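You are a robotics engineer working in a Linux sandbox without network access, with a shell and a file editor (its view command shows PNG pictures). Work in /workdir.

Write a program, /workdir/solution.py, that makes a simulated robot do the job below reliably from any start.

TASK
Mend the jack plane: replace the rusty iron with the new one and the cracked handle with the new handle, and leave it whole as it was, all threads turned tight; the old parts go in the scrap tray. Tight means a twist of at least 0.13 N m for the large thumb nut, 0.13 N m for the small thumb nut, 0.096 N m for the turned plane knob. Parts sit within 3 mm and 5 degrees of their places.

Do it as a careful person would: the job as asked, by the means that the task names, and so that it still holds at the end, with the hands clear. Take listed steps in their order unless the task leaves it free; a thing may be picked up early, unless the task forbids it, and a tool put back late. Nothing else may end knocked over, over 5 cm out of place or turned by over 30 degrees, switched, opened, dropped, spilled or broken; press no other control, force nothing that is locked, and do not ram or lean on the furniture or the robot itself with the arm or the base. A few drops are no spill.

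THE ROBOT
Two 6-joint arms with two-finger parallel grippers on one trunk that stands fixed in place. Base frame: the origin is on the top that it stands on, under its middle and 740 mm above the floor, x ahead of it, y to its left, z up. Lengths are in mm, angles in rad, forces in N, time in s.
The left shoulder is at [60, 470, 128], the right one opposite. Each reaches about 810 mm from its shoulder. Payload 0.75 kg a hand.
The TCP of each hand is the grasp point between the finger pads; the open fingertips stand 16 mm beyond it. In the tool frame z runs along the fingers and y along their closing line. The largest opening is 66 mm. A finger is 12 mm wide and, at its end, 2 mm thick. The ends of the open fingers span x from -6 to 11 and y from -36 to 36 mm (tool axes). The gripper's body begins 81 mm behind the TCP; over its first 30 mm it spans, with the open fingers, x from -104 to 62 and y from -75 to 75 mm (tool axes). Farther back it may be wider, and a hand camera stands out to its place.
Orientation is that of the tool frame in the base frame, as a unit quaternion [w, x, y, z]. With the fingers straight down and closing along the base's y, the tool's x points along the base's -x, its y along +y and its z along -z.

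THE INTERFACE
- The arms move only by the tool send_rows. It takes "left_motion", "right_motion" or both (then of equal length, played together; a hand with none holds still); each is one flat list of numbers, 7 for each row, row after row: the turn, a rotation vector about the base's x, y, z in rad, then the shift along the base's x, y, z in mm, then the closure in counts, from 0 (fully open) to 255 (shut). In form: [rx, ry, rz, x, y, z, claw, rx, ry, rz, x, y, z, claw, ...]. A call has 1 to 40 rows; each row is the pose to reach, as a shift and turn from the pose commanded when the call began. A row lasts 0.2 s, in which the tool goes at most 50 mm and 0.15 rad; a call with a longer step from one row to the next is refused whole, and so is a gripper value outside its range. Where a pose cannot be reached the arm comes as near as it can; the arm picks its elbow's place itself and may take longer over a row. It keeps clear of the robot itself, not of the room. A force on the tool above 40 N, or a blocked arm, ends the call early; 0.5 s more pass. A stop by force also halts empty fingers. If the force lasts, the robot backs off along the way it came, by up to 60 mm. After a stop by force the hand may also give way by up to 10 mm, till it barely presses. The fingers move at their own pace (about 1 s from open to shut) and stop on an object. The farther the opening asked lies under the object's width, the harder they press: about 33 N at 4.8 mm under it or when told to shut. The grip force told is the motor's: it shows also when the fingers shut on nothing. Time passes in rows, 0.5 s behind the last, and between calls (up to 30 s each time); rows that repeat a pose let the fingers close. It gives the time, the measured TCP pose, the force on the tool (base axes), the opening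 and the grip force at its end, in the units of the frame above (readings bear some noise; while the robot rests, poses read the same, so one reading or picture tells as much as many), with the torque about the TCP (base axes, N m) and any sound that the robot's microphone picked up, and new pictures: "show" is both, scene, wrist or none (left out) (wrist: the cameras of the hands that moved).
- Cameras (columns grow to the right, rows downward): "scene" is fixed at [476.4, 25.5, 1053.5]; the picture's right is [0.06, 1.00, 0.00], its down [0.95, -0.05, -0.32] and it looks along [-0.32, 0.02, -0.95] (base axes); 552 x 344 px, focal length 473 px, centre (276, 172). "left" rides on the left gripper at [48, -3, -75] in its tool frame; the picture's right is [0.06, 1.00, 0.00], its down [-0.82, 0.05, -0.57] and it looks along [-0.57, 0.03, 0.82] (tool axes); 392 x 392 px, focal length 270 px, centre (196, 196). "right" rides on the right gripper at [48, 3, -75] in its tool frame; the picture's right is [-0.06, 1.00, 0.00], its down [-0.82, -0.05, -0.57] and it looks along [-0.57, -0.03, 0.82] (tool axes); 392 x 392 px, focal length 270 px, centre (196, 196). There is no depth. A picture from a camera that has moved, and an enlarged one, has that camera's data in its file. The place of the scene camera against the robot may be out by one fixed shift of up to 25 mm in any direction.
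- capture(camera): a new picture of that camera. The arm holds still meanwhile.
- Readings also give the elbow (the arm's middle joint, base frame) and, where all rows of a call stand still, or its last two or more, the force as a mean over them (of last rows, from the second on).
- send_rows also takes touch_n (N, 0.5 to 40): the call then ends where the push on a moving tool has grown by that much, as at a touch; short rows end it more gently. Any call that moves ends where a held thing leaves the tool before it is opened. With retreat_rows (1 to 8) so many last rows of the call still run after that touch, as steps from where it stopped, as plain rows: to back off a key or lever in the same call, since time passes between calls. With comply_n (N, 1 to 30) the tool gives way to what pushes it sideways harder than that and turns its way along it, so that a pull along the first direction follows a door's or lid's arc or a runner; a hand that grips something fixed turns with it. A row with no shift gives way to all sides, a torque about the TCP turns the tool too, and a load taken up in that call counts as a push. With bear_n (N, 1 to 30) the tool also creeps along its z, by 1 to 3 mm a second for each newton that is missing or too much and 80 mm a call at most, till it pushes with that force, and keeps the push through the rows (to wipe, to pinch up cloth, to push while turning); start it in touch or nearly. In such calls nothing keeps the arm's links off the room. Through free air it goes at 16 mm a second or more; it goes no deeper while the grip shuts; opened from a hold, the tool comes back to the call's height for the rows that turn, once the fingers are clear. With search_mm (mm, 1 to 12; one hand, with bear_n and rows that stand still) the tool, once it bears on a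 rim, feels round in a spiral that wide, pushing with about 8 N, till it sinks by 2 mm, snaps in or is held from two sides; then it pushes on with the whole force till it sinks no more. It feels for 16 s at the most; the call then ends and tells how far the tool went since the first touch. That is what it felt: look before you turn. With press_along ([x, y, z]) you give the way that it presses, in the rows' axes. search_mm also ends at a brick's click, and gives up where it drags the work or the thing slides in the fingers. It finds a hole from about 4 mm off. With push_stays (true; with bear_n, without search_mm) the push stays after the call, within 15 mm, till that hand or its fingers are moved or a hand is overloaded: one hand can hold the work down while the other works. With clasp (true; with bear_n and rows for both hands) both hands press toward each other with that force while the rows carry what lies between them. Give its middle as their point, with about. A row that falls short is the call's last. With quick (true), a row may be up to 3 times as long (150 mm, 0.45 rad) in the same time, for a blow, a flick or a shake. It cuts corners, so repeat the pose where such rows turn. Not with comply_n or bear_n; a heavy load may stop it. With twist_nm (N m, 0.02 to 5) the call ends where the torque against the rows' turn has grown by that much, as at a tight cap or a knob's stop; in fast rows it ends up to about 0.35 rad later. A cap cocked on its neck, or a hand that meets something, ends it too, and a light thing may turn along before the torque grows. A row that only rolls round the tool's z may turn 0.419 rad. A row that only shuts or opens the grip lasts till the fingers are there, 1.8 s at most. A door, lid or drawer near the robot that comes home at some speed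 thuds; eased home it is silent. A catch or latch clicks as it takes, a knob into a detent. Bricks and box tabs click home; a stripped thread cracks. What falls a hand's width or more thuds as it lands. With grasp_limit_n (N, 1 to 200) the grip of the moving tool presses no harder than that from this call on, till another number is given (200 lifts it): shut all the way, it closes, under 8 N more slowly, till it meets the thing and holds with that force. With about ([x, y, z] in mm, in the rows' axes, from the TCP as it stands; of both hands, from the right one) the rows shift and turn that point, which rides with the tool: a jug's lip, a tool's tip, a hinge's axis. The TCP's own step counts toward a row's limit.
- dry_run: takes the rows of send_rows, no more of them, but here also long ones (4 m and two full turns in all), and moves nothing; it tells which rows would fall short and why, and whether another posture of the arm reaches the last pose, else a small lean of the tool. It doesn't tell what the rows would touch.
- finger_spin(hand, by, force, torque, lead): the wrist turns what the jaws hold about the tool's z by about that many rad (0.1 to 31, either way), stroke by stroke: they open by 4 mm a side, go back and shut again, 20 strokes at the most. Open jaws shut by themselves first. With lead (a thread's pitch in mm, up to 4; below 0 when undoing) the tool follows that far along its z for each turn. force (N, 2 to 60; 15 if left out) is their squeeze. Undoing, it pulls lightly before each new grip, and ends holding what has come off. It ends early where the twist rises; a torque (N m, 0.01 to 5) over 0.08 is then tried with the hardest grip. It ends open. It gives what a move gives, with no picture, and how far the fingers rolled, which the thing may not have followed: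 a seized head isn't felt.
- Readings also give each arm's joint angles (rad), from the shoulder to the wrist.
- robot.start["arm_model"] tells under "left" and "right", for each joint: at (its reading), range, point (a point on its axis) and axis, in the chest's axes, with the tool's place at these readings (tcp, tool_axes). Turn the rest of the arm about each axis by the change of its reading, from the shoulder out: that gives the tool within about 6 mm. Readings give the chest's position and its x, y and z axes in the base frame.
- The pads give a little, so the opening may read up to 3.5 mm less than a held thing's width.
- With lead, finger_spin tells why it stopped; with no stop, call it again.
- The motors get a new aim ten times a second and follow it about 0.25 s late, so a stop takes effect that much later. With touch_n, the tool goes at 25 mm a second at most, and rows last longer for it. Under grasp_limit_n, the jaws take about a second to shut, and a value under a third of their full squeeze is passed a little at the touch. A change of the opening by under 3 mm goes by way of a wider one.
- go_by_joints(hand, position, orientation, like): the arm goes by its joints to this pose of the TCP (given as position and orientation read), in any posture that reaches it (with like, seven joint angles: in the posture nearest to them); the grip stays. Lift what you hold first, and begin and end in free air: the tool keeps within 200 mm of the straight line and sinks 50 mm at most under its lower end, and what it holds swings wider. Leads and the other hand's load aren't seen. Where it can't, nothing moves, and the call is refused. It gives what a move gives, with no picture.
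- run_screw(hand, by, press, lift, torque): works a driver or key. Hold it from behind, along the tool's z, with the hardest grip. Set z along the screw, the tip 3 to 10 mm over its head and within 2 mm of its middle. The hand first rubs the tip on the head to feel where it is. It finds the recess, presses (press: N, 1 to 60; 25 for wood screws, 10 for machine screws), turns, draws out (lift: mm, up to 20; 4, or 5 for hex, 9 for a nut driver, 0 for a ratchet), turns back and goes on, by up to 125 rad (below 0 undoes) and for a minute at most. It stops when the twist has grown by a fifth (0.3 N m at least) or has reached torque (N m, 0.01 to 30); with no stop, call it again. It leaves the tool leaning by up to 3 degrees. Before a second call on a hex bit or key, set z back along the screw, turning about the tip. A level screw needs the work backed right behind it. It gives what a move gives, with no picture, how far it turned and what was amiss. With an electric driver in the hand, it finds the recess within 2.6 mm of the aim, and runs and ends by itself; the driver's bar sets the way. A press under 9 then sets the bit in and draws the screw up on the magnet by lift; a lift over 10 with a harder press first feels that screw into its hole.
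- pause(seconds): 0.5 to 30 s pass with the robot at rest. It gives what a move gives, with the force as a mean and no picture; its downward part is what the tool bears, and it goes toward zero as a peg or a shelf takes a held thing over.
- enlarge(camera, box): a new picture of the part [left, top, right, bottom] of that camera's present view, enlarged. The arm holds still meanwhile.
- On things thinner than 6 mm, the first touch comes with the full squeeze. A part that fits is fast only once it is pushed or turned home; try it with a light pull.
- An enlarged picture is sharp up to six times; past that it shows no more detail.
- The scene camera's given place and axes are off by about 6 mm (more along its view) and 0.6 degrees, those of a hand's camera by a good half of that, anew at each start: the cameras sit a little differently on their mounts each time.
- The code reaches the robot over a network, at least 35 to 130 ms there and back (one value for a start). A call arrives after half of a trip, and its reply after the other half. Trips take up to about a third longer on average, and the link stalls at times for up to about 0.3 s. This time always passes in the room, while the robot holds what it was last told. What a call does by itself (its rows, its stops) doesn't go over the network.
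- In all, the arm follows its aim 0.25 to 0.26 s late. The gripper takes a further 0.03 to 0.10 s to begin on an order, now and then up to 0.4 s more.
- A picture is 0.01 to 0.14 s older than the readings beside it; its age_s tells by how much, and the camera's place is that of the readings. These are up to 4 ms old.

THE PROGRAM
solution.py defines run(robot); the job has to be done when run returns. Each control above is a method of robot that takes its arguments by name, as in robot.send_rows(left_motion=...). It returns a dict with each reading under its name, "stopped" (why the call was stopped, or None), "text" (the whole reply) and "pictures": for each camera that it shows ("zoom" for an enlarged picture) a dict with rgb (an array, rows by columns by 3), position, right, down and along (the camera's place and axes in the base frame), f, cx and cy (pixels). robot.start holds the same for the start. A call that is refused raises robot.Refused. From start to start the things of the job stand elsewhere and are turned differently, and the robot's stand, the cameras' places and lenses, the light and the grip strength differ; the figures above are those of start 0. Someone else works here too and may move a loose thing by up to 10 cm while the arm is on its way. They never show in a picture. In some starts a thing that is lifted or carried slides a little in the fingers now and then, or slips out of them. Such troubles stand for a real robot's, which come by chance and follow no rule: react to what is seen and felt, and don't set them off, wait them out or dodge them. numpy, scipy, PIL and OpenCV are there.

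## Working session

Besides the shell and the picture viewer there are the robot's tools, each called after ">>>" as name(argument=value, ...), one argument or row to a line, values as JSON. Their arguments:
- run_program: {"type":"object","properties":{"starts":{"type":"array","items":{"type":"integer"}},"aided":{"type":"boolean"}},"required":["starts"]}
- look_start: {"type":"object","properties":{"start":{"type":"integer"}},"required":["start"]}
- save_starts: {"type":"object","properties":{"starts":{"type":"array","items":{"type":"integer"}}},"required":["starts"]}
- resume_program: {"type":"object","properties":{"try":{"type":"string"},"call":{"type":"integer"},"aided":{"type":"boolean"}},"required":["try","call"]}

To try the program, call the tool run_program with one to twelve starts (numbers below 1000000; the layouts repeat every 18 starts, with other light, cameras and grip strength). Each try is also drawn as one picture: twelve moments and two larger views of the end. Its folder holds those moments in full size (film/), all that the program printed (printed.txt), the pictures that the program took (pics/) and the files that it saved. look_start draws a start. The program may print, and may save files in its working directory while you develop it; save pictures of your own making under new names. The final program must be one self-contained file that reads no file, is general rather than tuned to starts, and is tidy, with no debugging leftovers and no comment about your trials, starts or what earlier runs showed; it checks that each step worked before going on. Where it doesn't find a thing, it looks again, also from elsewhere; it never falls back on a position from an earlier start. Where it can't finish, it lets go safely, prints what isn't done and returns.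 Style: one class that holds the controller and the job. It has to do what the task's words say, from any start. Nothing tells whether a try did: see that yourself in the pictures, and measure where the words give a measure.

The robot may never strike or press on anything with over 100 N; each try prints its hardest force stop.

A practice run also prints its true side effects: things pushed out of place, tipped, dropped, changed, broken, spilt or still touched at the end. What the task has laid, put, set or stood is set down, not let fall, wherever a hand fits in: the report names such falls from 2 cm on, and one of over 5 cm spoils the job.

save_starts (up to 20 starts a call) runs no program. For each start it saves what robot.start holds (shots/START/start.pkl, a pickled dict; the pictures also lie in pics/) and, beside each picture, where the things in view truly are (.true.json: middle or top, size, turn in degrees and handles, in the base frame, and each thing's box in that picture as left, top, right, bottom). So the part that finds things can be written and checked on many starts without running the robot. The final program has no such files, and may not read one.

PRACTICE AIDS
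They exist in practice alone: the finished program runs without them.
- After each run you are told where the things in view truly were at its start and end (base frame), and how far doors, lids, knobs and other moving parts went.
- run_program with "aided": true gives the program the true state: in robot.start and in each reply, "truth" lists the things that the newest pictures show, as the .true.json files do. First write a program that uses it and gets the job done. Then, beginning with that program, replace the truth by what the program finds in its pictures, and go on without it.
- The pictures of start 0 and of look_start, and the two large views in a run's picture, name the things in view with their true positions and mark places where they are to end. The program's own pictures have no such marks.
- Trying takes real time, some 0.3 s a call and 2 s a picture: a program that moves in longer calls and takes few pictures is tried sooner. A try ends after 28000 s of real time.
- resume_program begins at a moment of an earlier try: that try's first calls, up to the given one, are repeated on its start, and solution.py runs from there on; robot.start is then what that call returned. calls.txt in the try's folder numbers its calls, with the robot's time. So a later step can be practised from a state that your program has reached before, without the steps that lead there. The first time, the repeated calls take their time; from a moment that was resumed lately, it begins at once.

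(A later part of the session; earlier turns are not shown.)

```bash
cd /workdir && ls && wc -l src/*.py
```

```text
__pycache__
build.sh
crop.py
dev.py
ed.py
fing.pkl
hv.pkl
hv2.pkl
kin.py
lib.py
mkresume.py
mont.py
mount.pkl
off.py
pics
pl.sh
plot.py
runs
sf.pkl
shapes.py
shots
sim.py
solution.py
src
src_v1
start0
t_a.py
t_b.py
t_d.py
t_f.py
t_p.py
t_w.py
th.py
tr.py
views0.pkl
    16 src/0_head.py
   283 src/a_geom.py
   250 src/b_parts.py
   119 src/c_find.py
   549 src/d_job.py
   530 src/e_work.py
    92 src/x_dbg.py
    17 src/x_drop.py
    21 src/x_exp1.py
    21 src/x_exp2.py
    17 src/x_probe.py
     1 src/x_state.py
  1916 total
```

```bash
cd /workdir && cat src/e_work.py
```

```text
    # ----------------------------------------------------------------------- planning
    def height(self, name):
        """How far a part is over its seat."""
        return (inv(self.places["plane"]) @ self.place_of(name))[2, 3] - PARTS[name]["seat"][2, 3]

    def on_bolt(self, name):
        return norm((inv(self.places["plane"]) @ self.place_of(name) - PARTS[name]["seat"])[:2, 3]) < 7

    def in_tray(self, name):
        points = moved(inv(self.places["tray"]) @ self.place_of(name), FOOTPRINTS[name])
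        return name in self.places and (abs(points[:, :2]) < (86, 111)).all() and points[:, 2].min() < 14

    def lies_ready(self, name):
        """Whether a part rests the right way up on the mat, with room round it."""
        place = self.place_of(name)
        lying = place @ inv(PARTS[name]["lying"])
        return (name in self.places and tilt(lying) < 5 and abs(lying[2, 3]) < 5 and self.margin(place[None, :3, 3]) > 20
                and self.rooms(name, [place], 1)[0] > 8)

    def strain(self, hand, tool, opening, points, lift):
        """What speaks against working with the tool at this pose and so far over it; infinite where it cannot."""
        joints = self.solve(hand, tool)
        if joints is None or self.solve(hand, pose((0, 0, lift)) @ tool, joints) is None:
            return np.inf
        back = tool @ pose((0, 0, -70))
        room = min(self.clearance(way, opening, points)
                   for way in (tool, (tool + back) / 2, back, pose((0, 0, lift)) @ tool))
        if room < -1.5 or self.solve(hand, back, joints) is None:
            return np.inf
        reach = norm(tool[:2, 3] - 200 * tool[:2, 2] - SHOULDERS[hand])
        return (2 / max(room, 0.25) - 4 * min(room, 0) + max(reach - 400, 220 - reach, 0) / 150 + 3 * max(abs(joints[5]) - 2.7, 0)
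                + max(self.trespass(tool), self.trespass(back)) / 12 + 0.3 * (hand != self.busy))

    def plan(self, name, targets, worst=np.inf):
        """The hand, grip and target that serve best to move a part, or None; early targets are preferred."""
        if not targets:
            return None
        points, lift = self.obstacles([name]), PARTS[name]["entry"] + 25 if self.on_bolt(name) else 60
        takes = [(0, hand, inv(grip)) for hand, (held, grip) in self.held.items() if held == name] or [
            (cost + 1.5 * self.failures[name, hand, grip.tobytes()]
             + self.strain(hand, self.place_of(name) @ grip, span(name, grip) + GAPE, points, lift), hand, grip)
            for hand in HANDS for grip, cost in PARTS[name]["grips"]
            if cost < worst and self.clearance(self.place_of(name) @ grip, span(name, grip), points) > -1]
        takes = sorted((take for take in takes if take[0] < np.inf), key=lambda take: take[0])[:12]
        best = (np.inf, None)
        for rank, (target, lift) in enumerate(targets):
            for cost, hand, grip in takes:
                if cost + 0.03 * rank + 0.2 < best[0] and (target @ grip)[2, 2] < -0.4:
                    tool = target @ grip if lift > 70 else landing(name, target, grip)
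                    cost += 0.03 * rank + self.strain(hand, tool, span(name, grip) + GAPE, points, lift)
                    best = min(best, (cost, (hand, grip, target)), key=lambda choice: choice[0])
        return best[1]

    def rooms(self, name, targets, floor):
        """The room, seen from above, that a part would have at each of the targets."""
        points = self.obstacles([name])
        taken = cKDTree(points[points[:, 2] > floor][:, :2])
        return taken.query([moved(target, FOOTPRINTS[name])[:, :2] for target in targets])[0].min(axis=1)

    def spots(self, name, near, rest):
        """Places on the bare bench with room round them for a part that rests in that way, the nearest first."""
        cells = GRID[::4, ::5][(norm(GRID[::4, ::5] - near, axis=2) < 280) & (self.margins[::4, ::5] > 45)]
        targets = [pose((*cell, 0), yaw) @ rest for cell in cells for yaw in range(0, 360, 45)]
        targets = [target for target in targets if self.margin(moved(target, FOOTPRINTS[name])).min() > 30]
        if not targets:
            return []
        rooms = self.rooms(name, targets, 1)
        middles = np.array(targets)[:, :2, 3]
        order = np.argsort(norm(middles - near, axis=1) + 4 * np.maximum(45 - rooms, 0)
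                           + 2 * np.maximum(170 - norm(middles, axis=1), 0))
        order = order[rooms[order] > 14]
        return [(targets[k], 60) for k in np.r_[order[:24], order[24:600:7]]]

    def rest_spots(self, name):
        """Places on the rest from which the new iron can be taken to its seat, the easiest first."""
        if name != "new iron" or "rest" not in self.places:
            return []
        points, seat = self.obstacles([name]), self.places["plane"] @ IRON_SEAT

        def cost(target):
            return min(self.strain(hand, target @ grip, span(name, grip) + GAPE, points, 60)
                       + self.strain(hand, seat @ grip, span(name, grip) + GAPE, points, 75)
                       for hand in HANDS for grip, cost in PARTS[name]["grips"] if cost < 2)

        targets = [self.places["rest"] @ pose((0, y, 0), yaw) @ pose((x, 0, 0))
                   for x, y, yaw in product((6, 15), (8, 35), (0, 180, 172, -172))]
        costs = np.array([cost(target) for target in targets])
        return [(targets[k], 60) for k in np.argsort(costs) if costs[k] < min(costs.min() + 3, 99)]

    def tray_spots(self, name):
        """Places on the tray's floor for a part; an iron goes to one side, to leave room."""
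        tray, rest = self.places["tray"], posture(name, self.place_of(name))[0]
        layout = np.array(list(product((-40, -15, 0, 15, 40), (-60, -45, 0, 45, 60), (0, 90, 180, 270))))
        targets = [tray @ pose((x, y, 4), yaw) @ rest for x, y, yaw in layout]
        rooms = self.rooms(name, targets, tray[2, 3] + 5.5)
        order = np.argsort(-np.minimum(rooms, 22) - 9 * ("iron" in name) * (layout[:, 1] != 0), kind="stable")
        return [(targets[k], 60) for k in order[rooms[order] > 12]]

    def swing(self, hand, name):
        """The widest range of the last joint in which the hand can work a nut or the knob."""
        place, points = self.places["plane"] @ PARTS[name]["seat"], self.obstacles([name])
        tool, best, first = place @ PARTS[name]["grips"][0][0], (0.0, 0.0), None
        joints = self.solve(hand, tool)
        joints = self.solve(hand, tool @ pose(yaw=180)) if joints is None else joints
        if joints is None or self.solve(hand, pose((0, 0, 45)) @ self.tool(hand, joints), joints) is None:
            return best
        for angle in np.linspace(-2.9, 2.9, 30):
            tool = self.tool(hand, np.r_[joints[:5], angle])
            clear = self.clearance(tool, PARTS[name]["width"] + GAPE, points[points[:, 2] > place[2, 3]]) > 2
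            first = (angle if first is None else first) if clear and self.trespass(tool) < 15 else None
            if first is not None and angle - first > best[1] - best[0]:
                best = first, angle
        return best

    # ----------------------------------------------------------------------- handling
    def approach(self, hand, name, grip):
        """Brings the open fingers round a part, looking all the way; grip is the tool's pose on the part."""
        thing, opening = "plane" if name in self.fitted else name, span(name, grip) + GAPE
        self.set_opening(hand, opening, grasp_limit_n=200)
        if thing in self.turns:
            sides = [self.place_of(name) @ grip @ pose((0, 0, -50), yaw) for yaw in (150, -150, 100, -100)]
            points = self.obstacles()
            for tool in [tool for tool in sides if self.strain(hand, tool, opening, points, 0) < 2][:1]:
                self.travel(hand, tool)
                self.look(hand, thing)
        self.travel(hand, self.place_of(name) @ grip @ pose((0, 0, -70)))
        self.look(hand, thing)
        self.glide(hand, self.place_of(name) @ grip @ pose((0, 0, -35)))
        self.settle(hand, self.place_of(name) @ grip @ pose((0, 0, -35)), 2)
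        self.look(hand, thing)
        self.glide(hand, self.place_of(name) @ grip, 10)
        self.look(hand, thing)
        self.settle(hand, self.place_of(name) @ grip)

    def close(self, hand, name, width, force=200):
        self.set_opening(hand, 0, grasp_limit_n=force)
        if abs(self.opening(hand) - width + 1.5) > 3:
            raise RuntimeError(f"the fingers missed the {name}")

    def take(self, hand, name, place):
        """Notes that the hand holds the part, which is at that place."""
        self.held[hand] = name, inv(self.tool(hand)) @ place
        self.fitted.discard(name)
        self.places.pop(name, None)

    def lose(self, hand):
        """Notes that the load has to be looked for under the hand."""
        name = self.held[hand][0]
        place = self.place_of(name) if self.on_bolt(name) else levelled(name, self.place_of(name))
        del self.held[hand]
        self.assume(name, place, 8, 15)
        self.lost.add(name)

    def rise(self, hand, height):
        self.glide(hand, pose((0, 0, height)) @ self.tool(hand), 10)

    def pull(self, hand, goal, **options):
        """Takes the load up to the goal; tells, by the lag and the force, whether it came freely."""
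        self.glide(hand, goal, 7, **options)
        return 1.5 * (goal - self.tool(hand))[2, 3] - self.now[hand + "_contact_force"][2] < 14

    def lift(self, hand):
        """Lifts the load along its bolt or away from what is near, by stages so that one that sticks is felt."""
        load, tool, points = self.held[hand], self.tool(hand), self.obstacles()

        def room(way):
            tools = [pose(share * way) @ tool for share in (0.4, 1)]
            if self.solve(hand, tools[1]) is None:
                return -np.inf
            return sum(min(self.clearance(tool, self.opening(hand), points, load), 10) for tool in tools)

        if self.on_bolt(load[0]):
            way = np.array([0, 0, max(PARTS[load[0]]["entry"] + 15 - self.height(load[0]), 16)])
        else:
            ways = [moved(pose(yaw=yaw), (aside, 0, 40)) for aside in (0, 15) for yaw in range(0, 360, 45)]
            way = max(ways, key=lambda way: room(way) - norm(way[:2]) / 5)
        for share in np.linspace(16 / way[2], 1, 1 + int(way[2] / 14)):
            if not self.pull(hand, pose(share * way) @ tool):
                self.glide(hand, tool, 6)
                self.lose(hand)
                raise RuntimeError(f"the {load[0]} sticks")

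    def centre(self, hand, name, force=200):
        """Shuts the fingers on a loose nut, which slides into the middle between them."""
        self.close(hand, name, PARTS[name]["width"], force)
        tool = self.tool(hand)
        self.places[name] = pose(-tool[:3, 1] * (inv(tool) @ self.places[name])[1, 3]) @ self.places[name]

    def grip_nut(self, hand, name, grip):
        """Grips a loose nut crosswise first, where there is room, so that it ends on the wrist's axis."""
        opening, points, tool = span(name, grip) + GAPE, self.obstacles([name]), self.place_of(name) @ grip
        angle = self.reach(hand, tool)[5]
        turns = [turn for turn in (90, -90, 60, -60) if abs(angle - np.radians(turn)) < 2.9 and all(
            self.strain(hand, tool @ pose(yaw=yaw), opening, points, 0) < 3 for yaw in (turn / 2, turn))]
        self.approach(hand, name, grip @ pose(yaw=turns[0] if turns else 0))
        if turns:
            self.centre(hand, name, 16)
            self.set_opening(hand, opening)
            self.roll(hand, angle)
        self.centre(hand, name)

    def pick(self, hand, name, grip):
        if hand in self.held:
            return
        self.failures[name, hand, grip.tobytes()] += 1
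        if name in self.turns:
            self.grip_nut(hand, name, grip)
        else:
            self.approach(hand, name, grip)
            self.close(hand, name, span(name, grip))
        self.take(hand, name, self.place_of(name))
        self.lift(hand)
        self.inspect(self.photo(hand))
        self.failures[name, hand, grip.tobytes()] -= 1

    def let_go(self, hand):
        """Opens the fingers and draws them back."""
        self.set_opening(hand, span(*self.held.pop(hand)) + GAPE)
        self.glide(hand, self.tool(hand) @ pose((0, 0, -45)), 12)

    def put(self, hand, target, support=None):
        """Sets the load down on the bench, or on a support whose place is checked first."""
        name = self.held[hand][0]
        self.travel(hand, pose((0, 0, 45)) @ landing(name, target, inv(self.held[hand][1])))
        if support:
            on_support = inv(self.places[support]) @ target
            self.look(hand, support)
            target = self.places[support] @ on_support
        else:
            self.inspect(self.photo(hand))
        tool = landing(name, target, inv(self.held[hand][1]))
        self.glide(hand, pose((0, 0, 6)) @ tool, 10)
        self.settle(hand, pose((0, 0, 6)) @ tool, 1.5)
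        self.glide(hand, pose((0, 0, -2)) @ tool, 4)
        self.ease(hand)
        shift = (self.place_of(name) - target)[:2, 3]
        self.assume(name, pose((*shift, 0)) @ target, (0.2, 0.2, 3), (2, 2, 0.3))
        self.let_go(hand)
        self.look(hand, name)

    def move(self, name, targets, support=None, worst=np.inf):
        """Takes a part to one of the targets; tells whether there was a way to."""
        choice = self.plan(name, targets, worst)
        if choice is not None:
            hand, grip, target = choice
            self.pick(hand, name, grip)
            self.put(hand, target, support)
        return choice is not None

    def lay_out(self, name, near):
        """Sets a part the right way up on its rest or near a point; if need be, by way of another way of resting."""
        if self.move(name, self.rest_spots(name)):
            return
        for _ in range(3):
            rests = resting(name)
            if any(self.move(name, self.spots(name, near, rests[0]), None, worst) for worst in (3, np.inf)):
                return
            if not any(self.move(name, self.spots(name, near, rest)) for rest in rests[1:3]):
                break
        raise RuntimeError(f"there is no way to set the {name} down")

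    def fetch(self, name, seats):
        """Takes a part in a grip that serves for one of these poses on its seat; gives the hand."""
        targets = [(seat, max(PARTS[name]["entry"] + 35, 71)) for seat in seats]
        choice = self.plan(name, targets, 2)
        if choice is None:
            self.lay_out(name, (self.place_of(name) + seats[0])[:2, 3] / 2)
            choice = self.plan(name, targets, 3)
        if choice is None:
            raise RuntimeError(f"there is no way to bring the {name} to its seat")
        self.pick(choice[0], name, choice[1])
        return choice[0]

    def over_seat(self, hand, name, height, aside=(0, 0), yaw=0.0):
        """The tool's pose that holds the load so high over its seat; a nut keeps the turn that it has."""
        seat, grip = self.places["plane"] @ pose((*aside, height)) @ PARTS[name]["seat"], self.held[hand][1]
        if name not in self.turns:
            return seat @ pose(yaw=yaw) @ inv(grip)
        return seat @ gripping((0, 0, -FINGERTIP), heading(inv(seat) @ self.tool(hand)) + 180) @ pose(-grip[:3, 3])

    def thread(self, hand, name, depth, attempt, **options):
        """Feeds the load's hole so far over the end of its bolt, a little aside on later attempts.

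        The shoulder alone makes the last of the way, since each further joint would scatter it sideways."""
        entry = PARTS[name]["entry"]
        inward = unit(moved(inv(self.places["plane"]), (*SHOULDERS[hand], 0))[:2] - PARTS[name]["seat"][:2, 3])
        aside = 0.4 * inward + moved(pose(yaw=137 * attempt), (0.75 * np.sqrt(max(attempt - 1, 0)), 0, 0))[:2]
        self.glide(hand, self.over_seat(hand, name, entry + 5), 8)
        self.look(hand, "plane")
        joints = self.reach(hand, self.over_seat(hand, name, entry - 1, aside), self.joints(hand))
        self.settle(hand, self.tool(hand, self.dipped(hand, joints, -4.5)), 0.45, self.held[hand][1][:3, 3], 10)
        self.play(hand, [self.dipped(hand, self.joints(hand), self.height(name) - entry + depth)], 2.5, **options)

    def lower(self, hand, name, height, pace, yaw=0.0):
        """Lowers the load along its bolt; gives how far it stays over that height."""
        self.glide(hand, self.over_seat(hand, name, height, yaw=yaw), pace)
        self.look(hand, "plane")
        return self.height(name) - height

    def verify(self, hand, name):
        """Checks that a part sits on its seat, from several sides if one look leaves doubt."""
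        place = self.gauge(name, self.look(hand, "plane"))
        if place is None or not self.seated(name, place):
            self.assume(name, self.place_of(name) if place is None else place, 3, 3)
            if not self.study(hand, name):
                self.lost.add(name)
            if name not in self.fitted or self.slack(name) > 2.5:
                raise RuntimeError(f"the {name} does not sit right")

    # ----------------------------------------------------------------------- threads
    def wrist_for(self, name):
        """The hand that works a thread best, and the range of its last joint there."""
        place = self.places["plane"] @ PARTS[name]["seat"]
        swings = {hand: self.swing(hand, name) for hand in self.held or HANDS}
        hand = max(swings, key=lambda hand: min(np.ptp(swings[hand]), 4) - norm(place[:2, 3] - SHOULDERS[hand]) / 60
                   - 99 * (np.ptp(swings[hand]) < 0.75))
        if np.ptp(swings[hand]) < 0.75:
            raise RuntimeError(f"there is no room to turn the {name}")
        return hand, *swings[hand]

    def round_grip(self, hand, name, angle, height=0.0):
        """The tool's pose on a seated nut or knob, so high over the usual grip, with the last joint at that angle."""
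        seat, grip = self.places["plane"] @ PARTS[name]["seat"], pose((0, 0, height)) @ PARTS[name]["grips"][0][0]
        for yaw in (0, 180):
            joints = self.solve(hand, seat @ grip @ pose(yaw=yaw))
            if joints is not None:
                return grip @ pose(yaw=yaw + np.degrees(joints[5] - angle))
        raise RuntimeError(f"the {hand} arm cannot reach the {name}")

    def regrip(self, hand, name, angle, force=200):
        """Opens, turns the wrist back to that angle, centres the fingers anew and shuts them."""
        self.set_opening(hand, PARTS[name]["width"] + GAPE)
        if self.adrift[hand]:
            self.anchor(hand)
        self.roll(hand, angle)
        self.look(hand, "plane")
        self.settle(hand, self.place_of(name) @ self.round_grip(hand, name, self.joints(hand)[5], self.slack(name)), 0.7)
        self.close(hand, name, PARTS[name]["width"], force)

    def tug(self, hand):
        """Pulls a nut lightly upward; tells whether it came free, and else goes back."""
        tool, aim = self.tool(hand), self.aims[hand]
        if all(self.pull(hand, pose((0, 0, height)) @ tool, relax=False) for height in (7, 15)):
            return True
        self.send(hand, [(self.aims[hand] + aim) / 2, aim, aim])
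        return False

    def unscrew(self, name):
        """Runs a nut off its bolt and lifts it."""
        hand, low, high = self.wrist_for(name)
        self.approach(hand, name, self.round_grip(hand, name, low, self.slack(name)))
        self.close(hand, name, PARTS[name]["width"])
        self.turns[name] = self.slack(name) / PITCH
        while self.turns[name] < 2 * TURNS:
            self.roll(hand, high)
            self.turns[name] += (high - low) / (2 * np.pi)
            grip = inv(self.tool(hand)) @ pose((0, 0, self.slack(name))) @ self.place_of(name)
            if self.turns[name] > TURNS - 0.5 and self.tug(hand):
                self.take(hand, name, self.tool(hand) @ grip)
                self.rise(hand, 12)
                self.look(hand, "plane")
                return
            self.regrip(hand, name, low)
        raise RuntimeError(f"the {name} does not come off")

    def start_nut(self, name):
        """Sets a nut on its bolt and turns it till the thread has it; gives the hand and the range of its wrist."""
        entry, seat = PARTS[name]["entry"], PARTS[name]["seat"]
        self.fetch(name, [self.places["plane"] @ seat @ pose(yaw=yaw) for yaw in range(0, 360, 45)])
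        hand, low, high = self.wrist_for(name)
        self.travel(hand, self.places["plane"] @ seat @ self.round_grip(hand, name, low, entry + 25))
        for angle in ((low + high) / 2, high):
            self.look(hand, "plane")
            self.roll(hand, angle)
        self.look(hand, "plane")
        for attempt in range(9):
            self.thread(hand, name, entry - TURNS * PITCH + 4, attempt, relax=False)
            self.roll(hand, low, 0.3)
            self.ease(hand)
            if not self.tug(hand):
                del self.held[hand]
                self.fitted.add(name)
                self.turns[name] = TURNS - (high - low) / (2 * np.pi)
                return hand, low, high
            self.roll(hand, high)
        raise RuntimeError(f"the thread does not take the {name}")

    def tighten(self, hand, name, low, high):
        """Turns a nut or the knob slowly with the full grip; tells whether the twist that it needs was reached."""
        for torque in PARTS[name]["torque"] * np.array([1, 0.85, 0.72]):
            self.regrip(hand, name, min(high, (low + high) / 2 + 0.3))
            start = self.joints(hand)[5]
            if not self.roll(hand, self.aims[hand][5] - 0.55, 0.015, twist_nm=torque):
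                self.turns[name] = 0.0
                self.set_opening(hand, PARTS[name]["width"] + GAPE)
                self.anchor(hand)
                self.rise(hand, 35)
                return True
            self.turns[name] -= (start - self.joints(hand)[5]) / (2 * np.pi)
        return False

    # ----------------------------------------------------------------------- the steps
    def stand_up(self, name):
        if tilt(self.place_of(name)) > 10 or self.held:
            self.pictures = []
            self.lay_out(name, self.place_of(name)[:2, 3])

    def set_aside(self, name):
        if name in self.fitted and name in self.turns:
            self.unscrew(name)
        if not self.lies_ready(name):
            self.lay_out(name, self.place_of(name)[:2, 3])

    def scrap(self, name):
        if not self.in_tray(name) and not self.move(name, self.tray_spots(name), "tray", 3):
            self.lay_out(name, (self.places["tray"] + self.place_of(name))[:2, 3] / 2)
            self.move(name, self.tray_spots(name), "tray")
        if not self.in_tray(name):
            raise RuntimeError(f"the {name} is not in the tray")

    def fit(self, name):
        """Puts an iron, the cap or a handle over its bolt and down on its seat."""
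        if name in self.fitted:
            return
        entry, hand = PARTS[name]["entry"], self.fetch(name, [self.places["plane"] @ PARTS[name]["seat"]])
        self.travel(hand, self.over_seat(hand, name, entry + 20))
        self.look(hand, "plane")
        for attempt in range(9):
            self.thread(hand, name, 5, attempt)
            if self.lower(hand, name, entry - 9, 3) < 3.7:
                break
        else:
            raise RuntimeError(f"the {name} does not go over its bolt")
        for height in (*np.arange(entry - 25, 20, -25), 14, 6):
            if self.lower(hand, name, height, 6) > 6:
                raise RuntimeError(f"the {name} sticks on its bolt")
            self.settle(hand, self.over_seat(hand, name, height), 0.7, self.held[hand][1][:3, 3], 3)
        for yaw in (0, 2, 0, -2, 0, 4, 0, -4, 0):
            if self.lower(hand, name, -2, 3, yaw) < 4 and yaw == 0:
                break
        else:
            raise RuntimeError(f"the {name} does not go down on its seat")
        self.fitted.add(name)
        self.let_go(hand)
        self.verify(hand, name)

    def screw_on(self, name):
        """Runs a nut or the knob home and turns it tight."""
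        if name in self.fitted and abs(self.turns[name]) > 2.5:
            self.unscrew(name)
        if name in self.fitted:
            hand, low, high = self.wrist_for(name)
            self.approach(hand, name, self.round_grip(hand, name, high, self.slack(name)))
        else:
            hand, low, high = self.start_nut(name)
        home = self.turns[name] == 0
        while not (home and self.tighten(hand, name, low, high)):
            if self.turns[name] < -3:
                raise RuntimeError(f"the {name} does not run home")
            self.regrip(hand, name, high, 16)
            home = not self.roll(hand, low, 0.3 if self.turns[name] > 1.5 else 0.15, twist_nm=0.09)
            self.turns[name] -= (high - self.joints(hand)[5]) / (2 * np.pi)
        if name != "knob":
            self.verify(hand, name)

    # ----------------------------------------------------------------------- the whole
    def back_off(self):
        """Gets the working hand clear after a mishap."""
        hand = self.busy
        if hand in self.held and not self.holds(hand):
            self.lose(hand)
        if hand not in self.held and self.claws[hand] == 255:
            self.set_opening(hand, self.opening(hand) + GAPE)
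        if self.adrift[hand]:
            self.anchor(hand)
        if hand in self.held:
            self.lift(hand)
        elif self.clearance(self.tool(hand), self.opening(hand), self.obstacles()) < 25:
            self.glide(hand, self.tool(hand) @ pose((0, 0, -55)), 12)

    def recover(self, name, tries):
        """Finds again what has been lost; if nothing has, starts afresh with the part that was being worked on."""
        if self.busy:
            self.back_off()
        if name and not self.lost:
            if self.held:
                self.lay_out(name, self.place_of(name)[:2, 3])
            self.lost = {"plane", name} - self.fitted
        for thing in sorted(self.lost | ({"plane"} if name and tries > 1 else set()), key=lambda thing: thing in PARTS):
            self.search(thing)

    def attempt(self, step, name):
        """Does a step, and after a mishap recovers and tries again; tells whether it got done."""
        for tries in range(7):
            try:
                if tries:
                    self.recover(name, tries)
                step(name) if name else step()
                return True
            except (RuntimeError, ValueError, LookupError, self.robot.Refused) as mishap:
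                print(f"Mishap: {mishap}.")
        return False

    def withdraw(self):
        """Sets down what a hand still holds, and takes the hands away from the work."""
        for hand, (name, _) in list(self.held.items()):
            if self.on_bolt(name) or not self.move(name, self.spots(name, self.tool(hand)[:2, 3], resting(name)[0])):
                while self.now[hand + "_contact_force"][2] < 6:
                    self.rise(hand, -8)
                self.let_go(hand)
        if self.busy:
            self.park(self.busy)

    def mend(self):
        steps = [(self.survey, None), (self.stand_up, "new handle"), (self.locate, "new iron"),
                 (self.set_aside, "large nut"), (self.set_aside, "cap"), (self.scrap, "rusty iron"),
                 (self.fit, "new iron"), (self.fit, "cap"), (self.screw_on, "large nut"),
                 (self.set_aside, "small nut"), (self.scrap, "cracked handle"),
                 (self.fit, "new handle"), (self.screw_on, "small nut"), (self.screw_on, "knob")]
        while steps and self.attempt(*steps[0]):
            del steps[0]
        self.lost.clear()
        self.attempt(self.withdraw, None)
        undone = ", ".join(f"{step.__name__.replace('_', ' ')} {name or 'the bench'}" for step, name in steps)
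        print(f"Not done: {undone}." if undone else "The plane is mended.")


def run(robot):
    PlaneMender(robot).mend()
```

```bash
cd /workdir && sed -n 1,290p src/d_job.py
```

```text
# --------------------------------------------------------------------------- the job
ARM_SPREAD = np.r_[[0.014] * 3, [0.05] * 3, [0.01] * 6, [0.005] * 3, [1.5] * 6]
ARM_DRIFT = np.r_[[0.002] * 3, [0.004] * 3, np.zeros(15)]
REACH_DRIFT = np.r_[np.zeros(18), 1, 1, 2.5]
STILL = np.array([0.6, 0.6, 0.8, 1.2, 1.2, 4]) / 1000
OPEN, GAPE = 66.0, 13.0
TURNS, PITCH = 6.0, 1.0
FAINT = {"tray": 0.1, "cracked handle": 0.18}
OUTLOOKS = ((300, 410, 90), (270, 120, 80), (180, 210, -150), (290, 120, -150), (290, 330, 180))
DETOURS = ((0, 0), (50, 0), (0, 70), (-50, 0), (100, 0), (60, 150))
SHOULDERS = {"left": (60, 470), "right": (60, -470)}
PARKED = {"left": gripping((310, 430, 300)), "right": gripping((310, -430, 300))}


class PlaneMender:
    """Moves the arms, keeps track of the things and of the arms' errors, and does the job."""

    def __init__(self, robot):
        self.robot, self.now = robot, robot.start
        self.arms = {hand: arm_of(robot.start["arm_model"][hand], robot.start["chest position"]) for hand in HANDS}
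        self.aims = {hand: self.joints(hand) for hand in HANDS}
        self.leads = {hand: np.zeros((2, 6)) for hand in HANDS}
        self.claws = dict.fromkeys(HANDS, 0.0)
        self.mounts = {hand: inv(forward(self.arms[hand], self.joints(hand))[0])
                       @ camera_pose(robot.start["pictures"][hand]) for hand in HANDS}
        self.errors = {hand: np.zeros(21) for hand in HANDS}
        self.looked = dict(self.aims)
        self.slots = {name: 42 + 6 * k + np.arange(6) for k, name in enumerate(MESHES)}
        self.slots.update(left=np.arange(21), right=21 + np.arange(21))
        self.spread = np.diag(np.r_[ARM_SPREAD, ARM_SPREAD, np.zeros(6 * len(MESHES))] ** 2)
        self.places = {"stand": pose()}
        self.fitted = {"knob", "rusty iron", "cap", "large nut", "cracked handle", "small nut"}
        self.held, self.lost, self.failures = {}, set(), Counter()
        self.pictures, self.bare = [], np.zeros(GRID.shape[:2], bool)
        self.margins = np.full(GRID.shape[:2], 99.0, np.float32)
        self.adrift = dict.fromkeys(HANDS, True)
        self.busy = None
        self.turns = {"large nut": 0.0, "small nut": 0.0, "knob": 0.0}

    # ----------------------------------------------------------------------- readings
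    def joints(self, hand):
        """The joint angles, refined by the finer reading of the tool's place."""
        joints = self.arms[hand]["signs"] * np.array(self.now[hand + "_joint angles"])[self.arms[hand]["used"]]
        tool, slopes = forward(self.arms[hand], joints)
        miss = self.now[hand + "_position"] - tool[:3, 3]
        return joints + slopes[3:].T @ np.linalg.solve(slopes[3:] @ slopes[3:].T + 2e4 * np.eye(3), miss)

    def tool(self, hand, joints=None):
        return bent(self.arms[hand], self.joints(hand) if joints is None else joints, self.errors[hand])[0]

    def opening(self, hand):
        return self.now[hand + "_gripper_width"]

    def force(self, hand):
        return norm(self.now[hand + "_contact_force"])

    def solve(self, hand, goal, near=None):
        return backward(self.arms[hand], goal, self.errors[hand], near)

    def reach(self, hand, goal, near=None):
        joints = self.solve(hand, goal, near)
        if joints is None:
            raise RuntimeError(f"the {hand} arm cannot reach its goal")
        return joints

    def dipped(self, hand, joints, depth):
        """The joint angles after the shoulder alone has lowered the tool by so much."""
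        return joints - np.eye(6)[1] * depth / forward(self.arms[hand], joints)[1][5, 1]

    def place_of(self, name):
        for hand, (held, grip) in self.held.items():
            if held == name:
                return self.tool(hand) @ grip
        return self.places["plane"] @ PARTS[name]["seat"] if name in self.fitted else self.places[name]

    # ----------------------------------------------------------------------- moving
    def edges(self, hand, joints):
        """The aims at which the joints come to rest at these angles, on their way down and on their way up."""
        edges = joints + friction(self.arms[hand], joints) + self.leads[hand]
        if hand in self.held:
            name, grip = self.held[hand]
            tool, slopes = forward(self.arms[hand], joints)
            weight = np.array([0, 0, PARTS[name]["weight"]])
            edges += np.r_[np.cross(tool[:3, :3] @ grip[:3, 3], weight), weight] @ slopes / STIFFNESS
        return edges

    def send(self, hand, aims, **options):
        """Sends aims for the joints as rows of the tool; tells whether they ran on without the twist asked for."""
        for first in range(0, len(aims), 40):
            origin = forward(self.arms[hand], self.aims[hand])[0]
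            rows = [np.r_[gap(origin, forward(self.arms[hand], aim)[0]), self.claws[hand]]
                    for aim in aims[first:first + 40]]
            self.now = self.robot.send_rows(**{hand + "_motion": np.ravel(rows).tolist()}, **options)
            self.aims[hand] = aims[first:first + 40][-1]
            stop = self.now["stopped"] or "out of reach" in self.now["text"] and "fell short of its way"
            if stop:
                self.aims[hand], self.adrift[hand] = self.joints(hand), True
                if "twist_nm" in options and "torque grew" in stop:
                    return False
                raise RuntimeError(f"the {hand} arm {stop}")
        return True

    def play(self, hand, path, pace=40.0, relax=True, **options):
        """Takes the joints through the path, each led by as much as its friction needs, and then eases the lead."""
        last, aims = self.joints(hand), [self.aims[hand]]
        for joints in path:
            down, up = self.edges(hand, joints)
            moving = abs(joints - last) > STILL
            aim = np.where(moving, np.where(joints > last, up, down), aims[-1])
            last = np.where(moving, joints, last)
            sweep = forward(self.arms[hand], (aim + aims[-1]) / 2)[1] @ (aim - aims[-1])
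            count = int(np.ceil(max(norm(sweep[3:]) / pace, norm(sweep[:3]) * 340 / pace, 0.5)))
            aims.extend(np.linspace(aims[-1], aim, count + 1)[1:])
        aims += aims[-1:] * 2 + [self.edges(hand, last).mean(axis=0) if relax else aims[-1]]
        self.send(hand, aims[1:], **options)

    def line(self, hand, start, goal, spacing):
        """The joint angles along the straight way from the start angles to the goal, or None."""
        origin = self.tool(hand, start)
        way, path = gap(origin, goal), [start]
        for share in np.linspace(0, 1, 2 + int(max(norm(way[3:]), 340 * norm(way[:3])) / spacing))[1:]:
            between = nudge(np.r_[share * way[:3], 0, 0, 0]) @ origin
            between[:3, 3] = origin[:3, 3] + share * way[3:]
            path.append(self.solve(hand, between, path[-1]))
            if path[-1] is None or abs(path[-1] - path[-2]).max() > 1:
                return None
        return path[1:]

    def glide(self, hand, goal, pace=15.0, **options):
        path = self.line(hand, self.joints(hand), goal, 0.8 * pace)
        if path is None:
            raise RuntimeError(f"the {hand} arm cannot reach its goal")
        self.play(hand, path, pace, **options)

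    def settle(self, hand, goal, tolerance=0.6, point=(0, 0, FINGERTIP), tries=7):
        """Trims the tool's pose in free air with the fewest joints that will do, and learns their friction.

        The tolerance holds sideways for that point of the tool's frame. Tells whether it was met."""
        scale = 1 / np.r_[np.radians([0.9, 0.9, 1.0]), 1, 1, 2.5] / tolerance
        for attempt in range(tries + 1):
            joints, tool = self.joints(hand), self.tool(hand)
            miss = scale * gap(tool @ pose(point), goal @ pose(point))
            if max(norm(miss[:3]), norm(miss[3:5]), abs(miss[5])) < 1:
                return True
            if attempt == tries or self.force(hand) > 15:
                return False
            slopes = forward(self.arms[hand], joints)[1]
            slopes[3:] += np.cross(slopes[:3].T, tool[:3, :3] @ point).T
            step = quietest_step(slopes * scale[:, None], miss)
            self.play(hand, [joints + step], 25)
            short = np.clip(joints + step - self.joints(hand), -0.006, 0.006)
            self.leads[hand] = np.clip(self.leads[hand] + 0.5 * short * [step < -STILL, step > STILL], -0.02, 0.02)

    def anchor(self, hand):
        """Makes the robot's own aim, which a stop leaves unknown, agree with the one kept here."""
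        self.aims[hand], self.adrift[hand] = self.edges(hand, self.joints(hand)).mean(axis=0), False
        tool = forward(self.arms[hand], self.aims[hand])[0]
        x, y, z, w = Rotation.from_matrix(tool[:3, :3]).as_quat().tolist()
        self.now = self.robot.go_by_joints(hand=hand, position=tool[:3, 3].tolist(), orientation=[w, x, y, z],
                                           like=self.now[hand + "_joint angles"])

    def ease(self, hand):
        """Lets the arm stay where it has got to, so that it no longer presses."""
        self.send(hand, [self.edges(hand, self.joints(hand)).mean(axis=0)] * 2)

    def set_opening(self, hand, width, **options):
        self.claws[hand] = float(np.clip(255 * (1 - width / OPEN), 0, 255))
        self.send(hand, [self.aims[hand]], **options)

    # ----------------------------------------------------------------------- keeping clear
    def obstacles(self, without=()):
        names = [name for name in (*self.places, *(self.fitted if "plane" in self.places else ())) if name not in without]
        return np.concatenate([moved(self.place_of(name), SKINS[name]["points"]) for name in names])

    def clearance(self, tool, opening, points, load=None):
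        """The room that the hand and its load have among the points and over the bench."""
        points = moved(inv(tool), points[norm(points - tool[:3, 3] + 70 * tool[:3, 2], axis=1) < 240])
        fingers, body = hand_gaps(points, opening)
        corners = moved(tool, HAND_CORNERS)
        room = min(fingers, body - 4, corners[:, 2].min(), 560 - abs(corners[:, 1]).max())
        if load is not None:
            shape = SKINS[load[0]]["points"]
            room = min(room, box_gap(moved(inv(load[1]), points), shape.min(axis=0), shape.max(axis=0)),
                       moved(tool @ load[1], shape)[:, 2].min())
        return room

    def margin(self, points):
        """How far points lie inside the bench's mat, seen from above."""
        return sampled(self.margins, ((points[..., :2] - GRID[0, 0]) / CELL)[..., ::-1])

    def trespass(self, tool):
        """How far the hand reaches into what may stand beyond the mat and lean away from it, such as the leaflet."""
        corners = moved(tool, HAND_CORNERS)
        return np.max((15 - self.margin(corners) - corners[:, 2] / 2.2) * (corners[:, 2] < 300), initial=0)

    def travel(self, hand, goal):
        """Brings the tool to the goal by the lowest way that keeps clear of everything."""
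        if self.busy not in (None, hand):
            self.park(self.busy)
        self.busy = hand
        start, end = self.joints(hand), self.reach(hand, goal)
        points, load = self.obstacles(), self.held.get(hand)

        def room(joints):
            return self.clearance(self.tool(hand, joints), self.opening(hand), points, load)

        def raised(joints, height):
            tool = self.tool(hand, joints)
            for rise in np.linspace(max(height - tool[2, 3], 0), 0, 5):
                way = self.line(hand, joints, pose((0, 0, rise)) @ tool, 30) if rise > 5 else []
                if way is not None:
                    return [joints] + way

        wanted, ways = min(25, room(start) - 2, room(end) - 2), []
        allowed = max(self.trespass(self.tool(hand)), self.trespass(goal)) + 5
        low = load or norm((goal - self.tool(hand))[:2, 3]) < 40
        for height, (ahead, aside) in product((0, 150, 190, 230, 270)[not low:], DETOURS):
            up, down = raised(start, height), raised(end, height)[::-1]
            middle = (up[-1] + down[0]) / 2
            via = pose((ahead, aside * np.sign(SHOULDERS[hand][1]), 0)) @ self.tool(hand, middle)
            via[2, 3] = max(via[2, 3], height)
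            middle = self.solve(hand, via, middle)
            if middle is not None and abs(2 * middle - up[-1] - down[0]).max() < 2:
                count = 2 + int(abs(up[-1] - down[0]).max() / 0.16)
                across = [*np.linspace(up[-1], middle, count)[1:], *np.linspace(middle, down[0], count)[1:]]
                least = min(map(room, up + across + down))
                beyond = max(max(self.trespass(self.tool(hand, joints)) for joints in across) - allowed, 0)
                if least >= min(wanted, 6):
                    ways.append((min(least - wanted, 0) - beyond, up[1:], across, down[1:]))
                if ways and ways[-1][0] == 0:
                    break
        if not ways:
            raise RuntimeError(f"the {hand} arm has no clear way")
        _, up, across, down = max(ways, key=lambda way: way[0])
        self.leads[hand] *= 0.8
        self.play(hand, up + up[-1:] + across + down, 30 if load else 40)

    def park(self, hand):
        self.travel(hand, PARKED[hand])
        self.busy = None

    def roll(self, hand, angle, rate=0.36, **options):
        """Turns only the last joint to that angle; tells whether it got there without the twist asked for."""
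        turn = np.r_[0, 0, 0, 0, 0, angle - self.aims[hand][5]]
        aims = list(np.linspace(self.aims[hand], self.aims[hand] + turn, 2 + int(abs(turn[5]) / rate))[1:])
        return self.send(hand, aims + aims[-1:] * 2, **options)

    # ----------------------------------------------------------------------- seeing
    def photo(self, hand):
        """A picture from a hand's camera, with the state of that arm."""
        self.send(hand, [self.aims[hand]], show="wrist")
        return dict(self.now["pictures"][hand], hand=hand, joints=self.joints(hand), opening=self.opening(hand))

    def camera(self, picture):
        return self.tool(picture["hand"], picture["joints"]) @ self.mounts[picture["hand"]]

    def calibrate(self, hand):
        """Finds the hand camera's true seat from the outlines of the fingers; tells whether that worked."""
        shots = []
        for width in (20, 42, OPEN):
            self.set_opening(hand, width)
            shots.append((self.photo(hand), self.opening(hand)))
        mount, share = fit_mount(shots, self.mounts[hand])
        if share > 0.8:
            self.mounts[hand] = mount
        return share > 0.8

    def assume(self, name, place, degrees, mm):
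        """Starts afresh with a loose thing at a place, unsure by so much about the base's axes."""
        slots = self.slots[name]
        self.places[name] = place
        self.fitted.discard(name)
        self.spread[slots, :] = self.spread[:, slots] = 0
        self.spread[np.ix_(slots, slots)] = own_spread(place, degrees, mm)

    def whole(self, name, without=None):
        """A thing's mesh with the parts that are fitted to it."""
        parts = sorted(self.fitted - {without}) if name == "plane" else []
        return joined(MESHES[name], *[placed(MESHES[part], pose((0, 0, self.slack(part))) @ PARTS[part]["seat"])
                                      for part in parts])

    def slack(self, name):
        """How far a nut has been run up its bolt."""
        return PITCH * np.clip(self.turns.get(name, 0), 0, TURNS)

    def cover(self, picture, name):
        """What may hide a thing in a picture, in the camera's frame: the fingers, the load and tall things."""
        hand, camera = picture["hand"], self.camera(picture)
```

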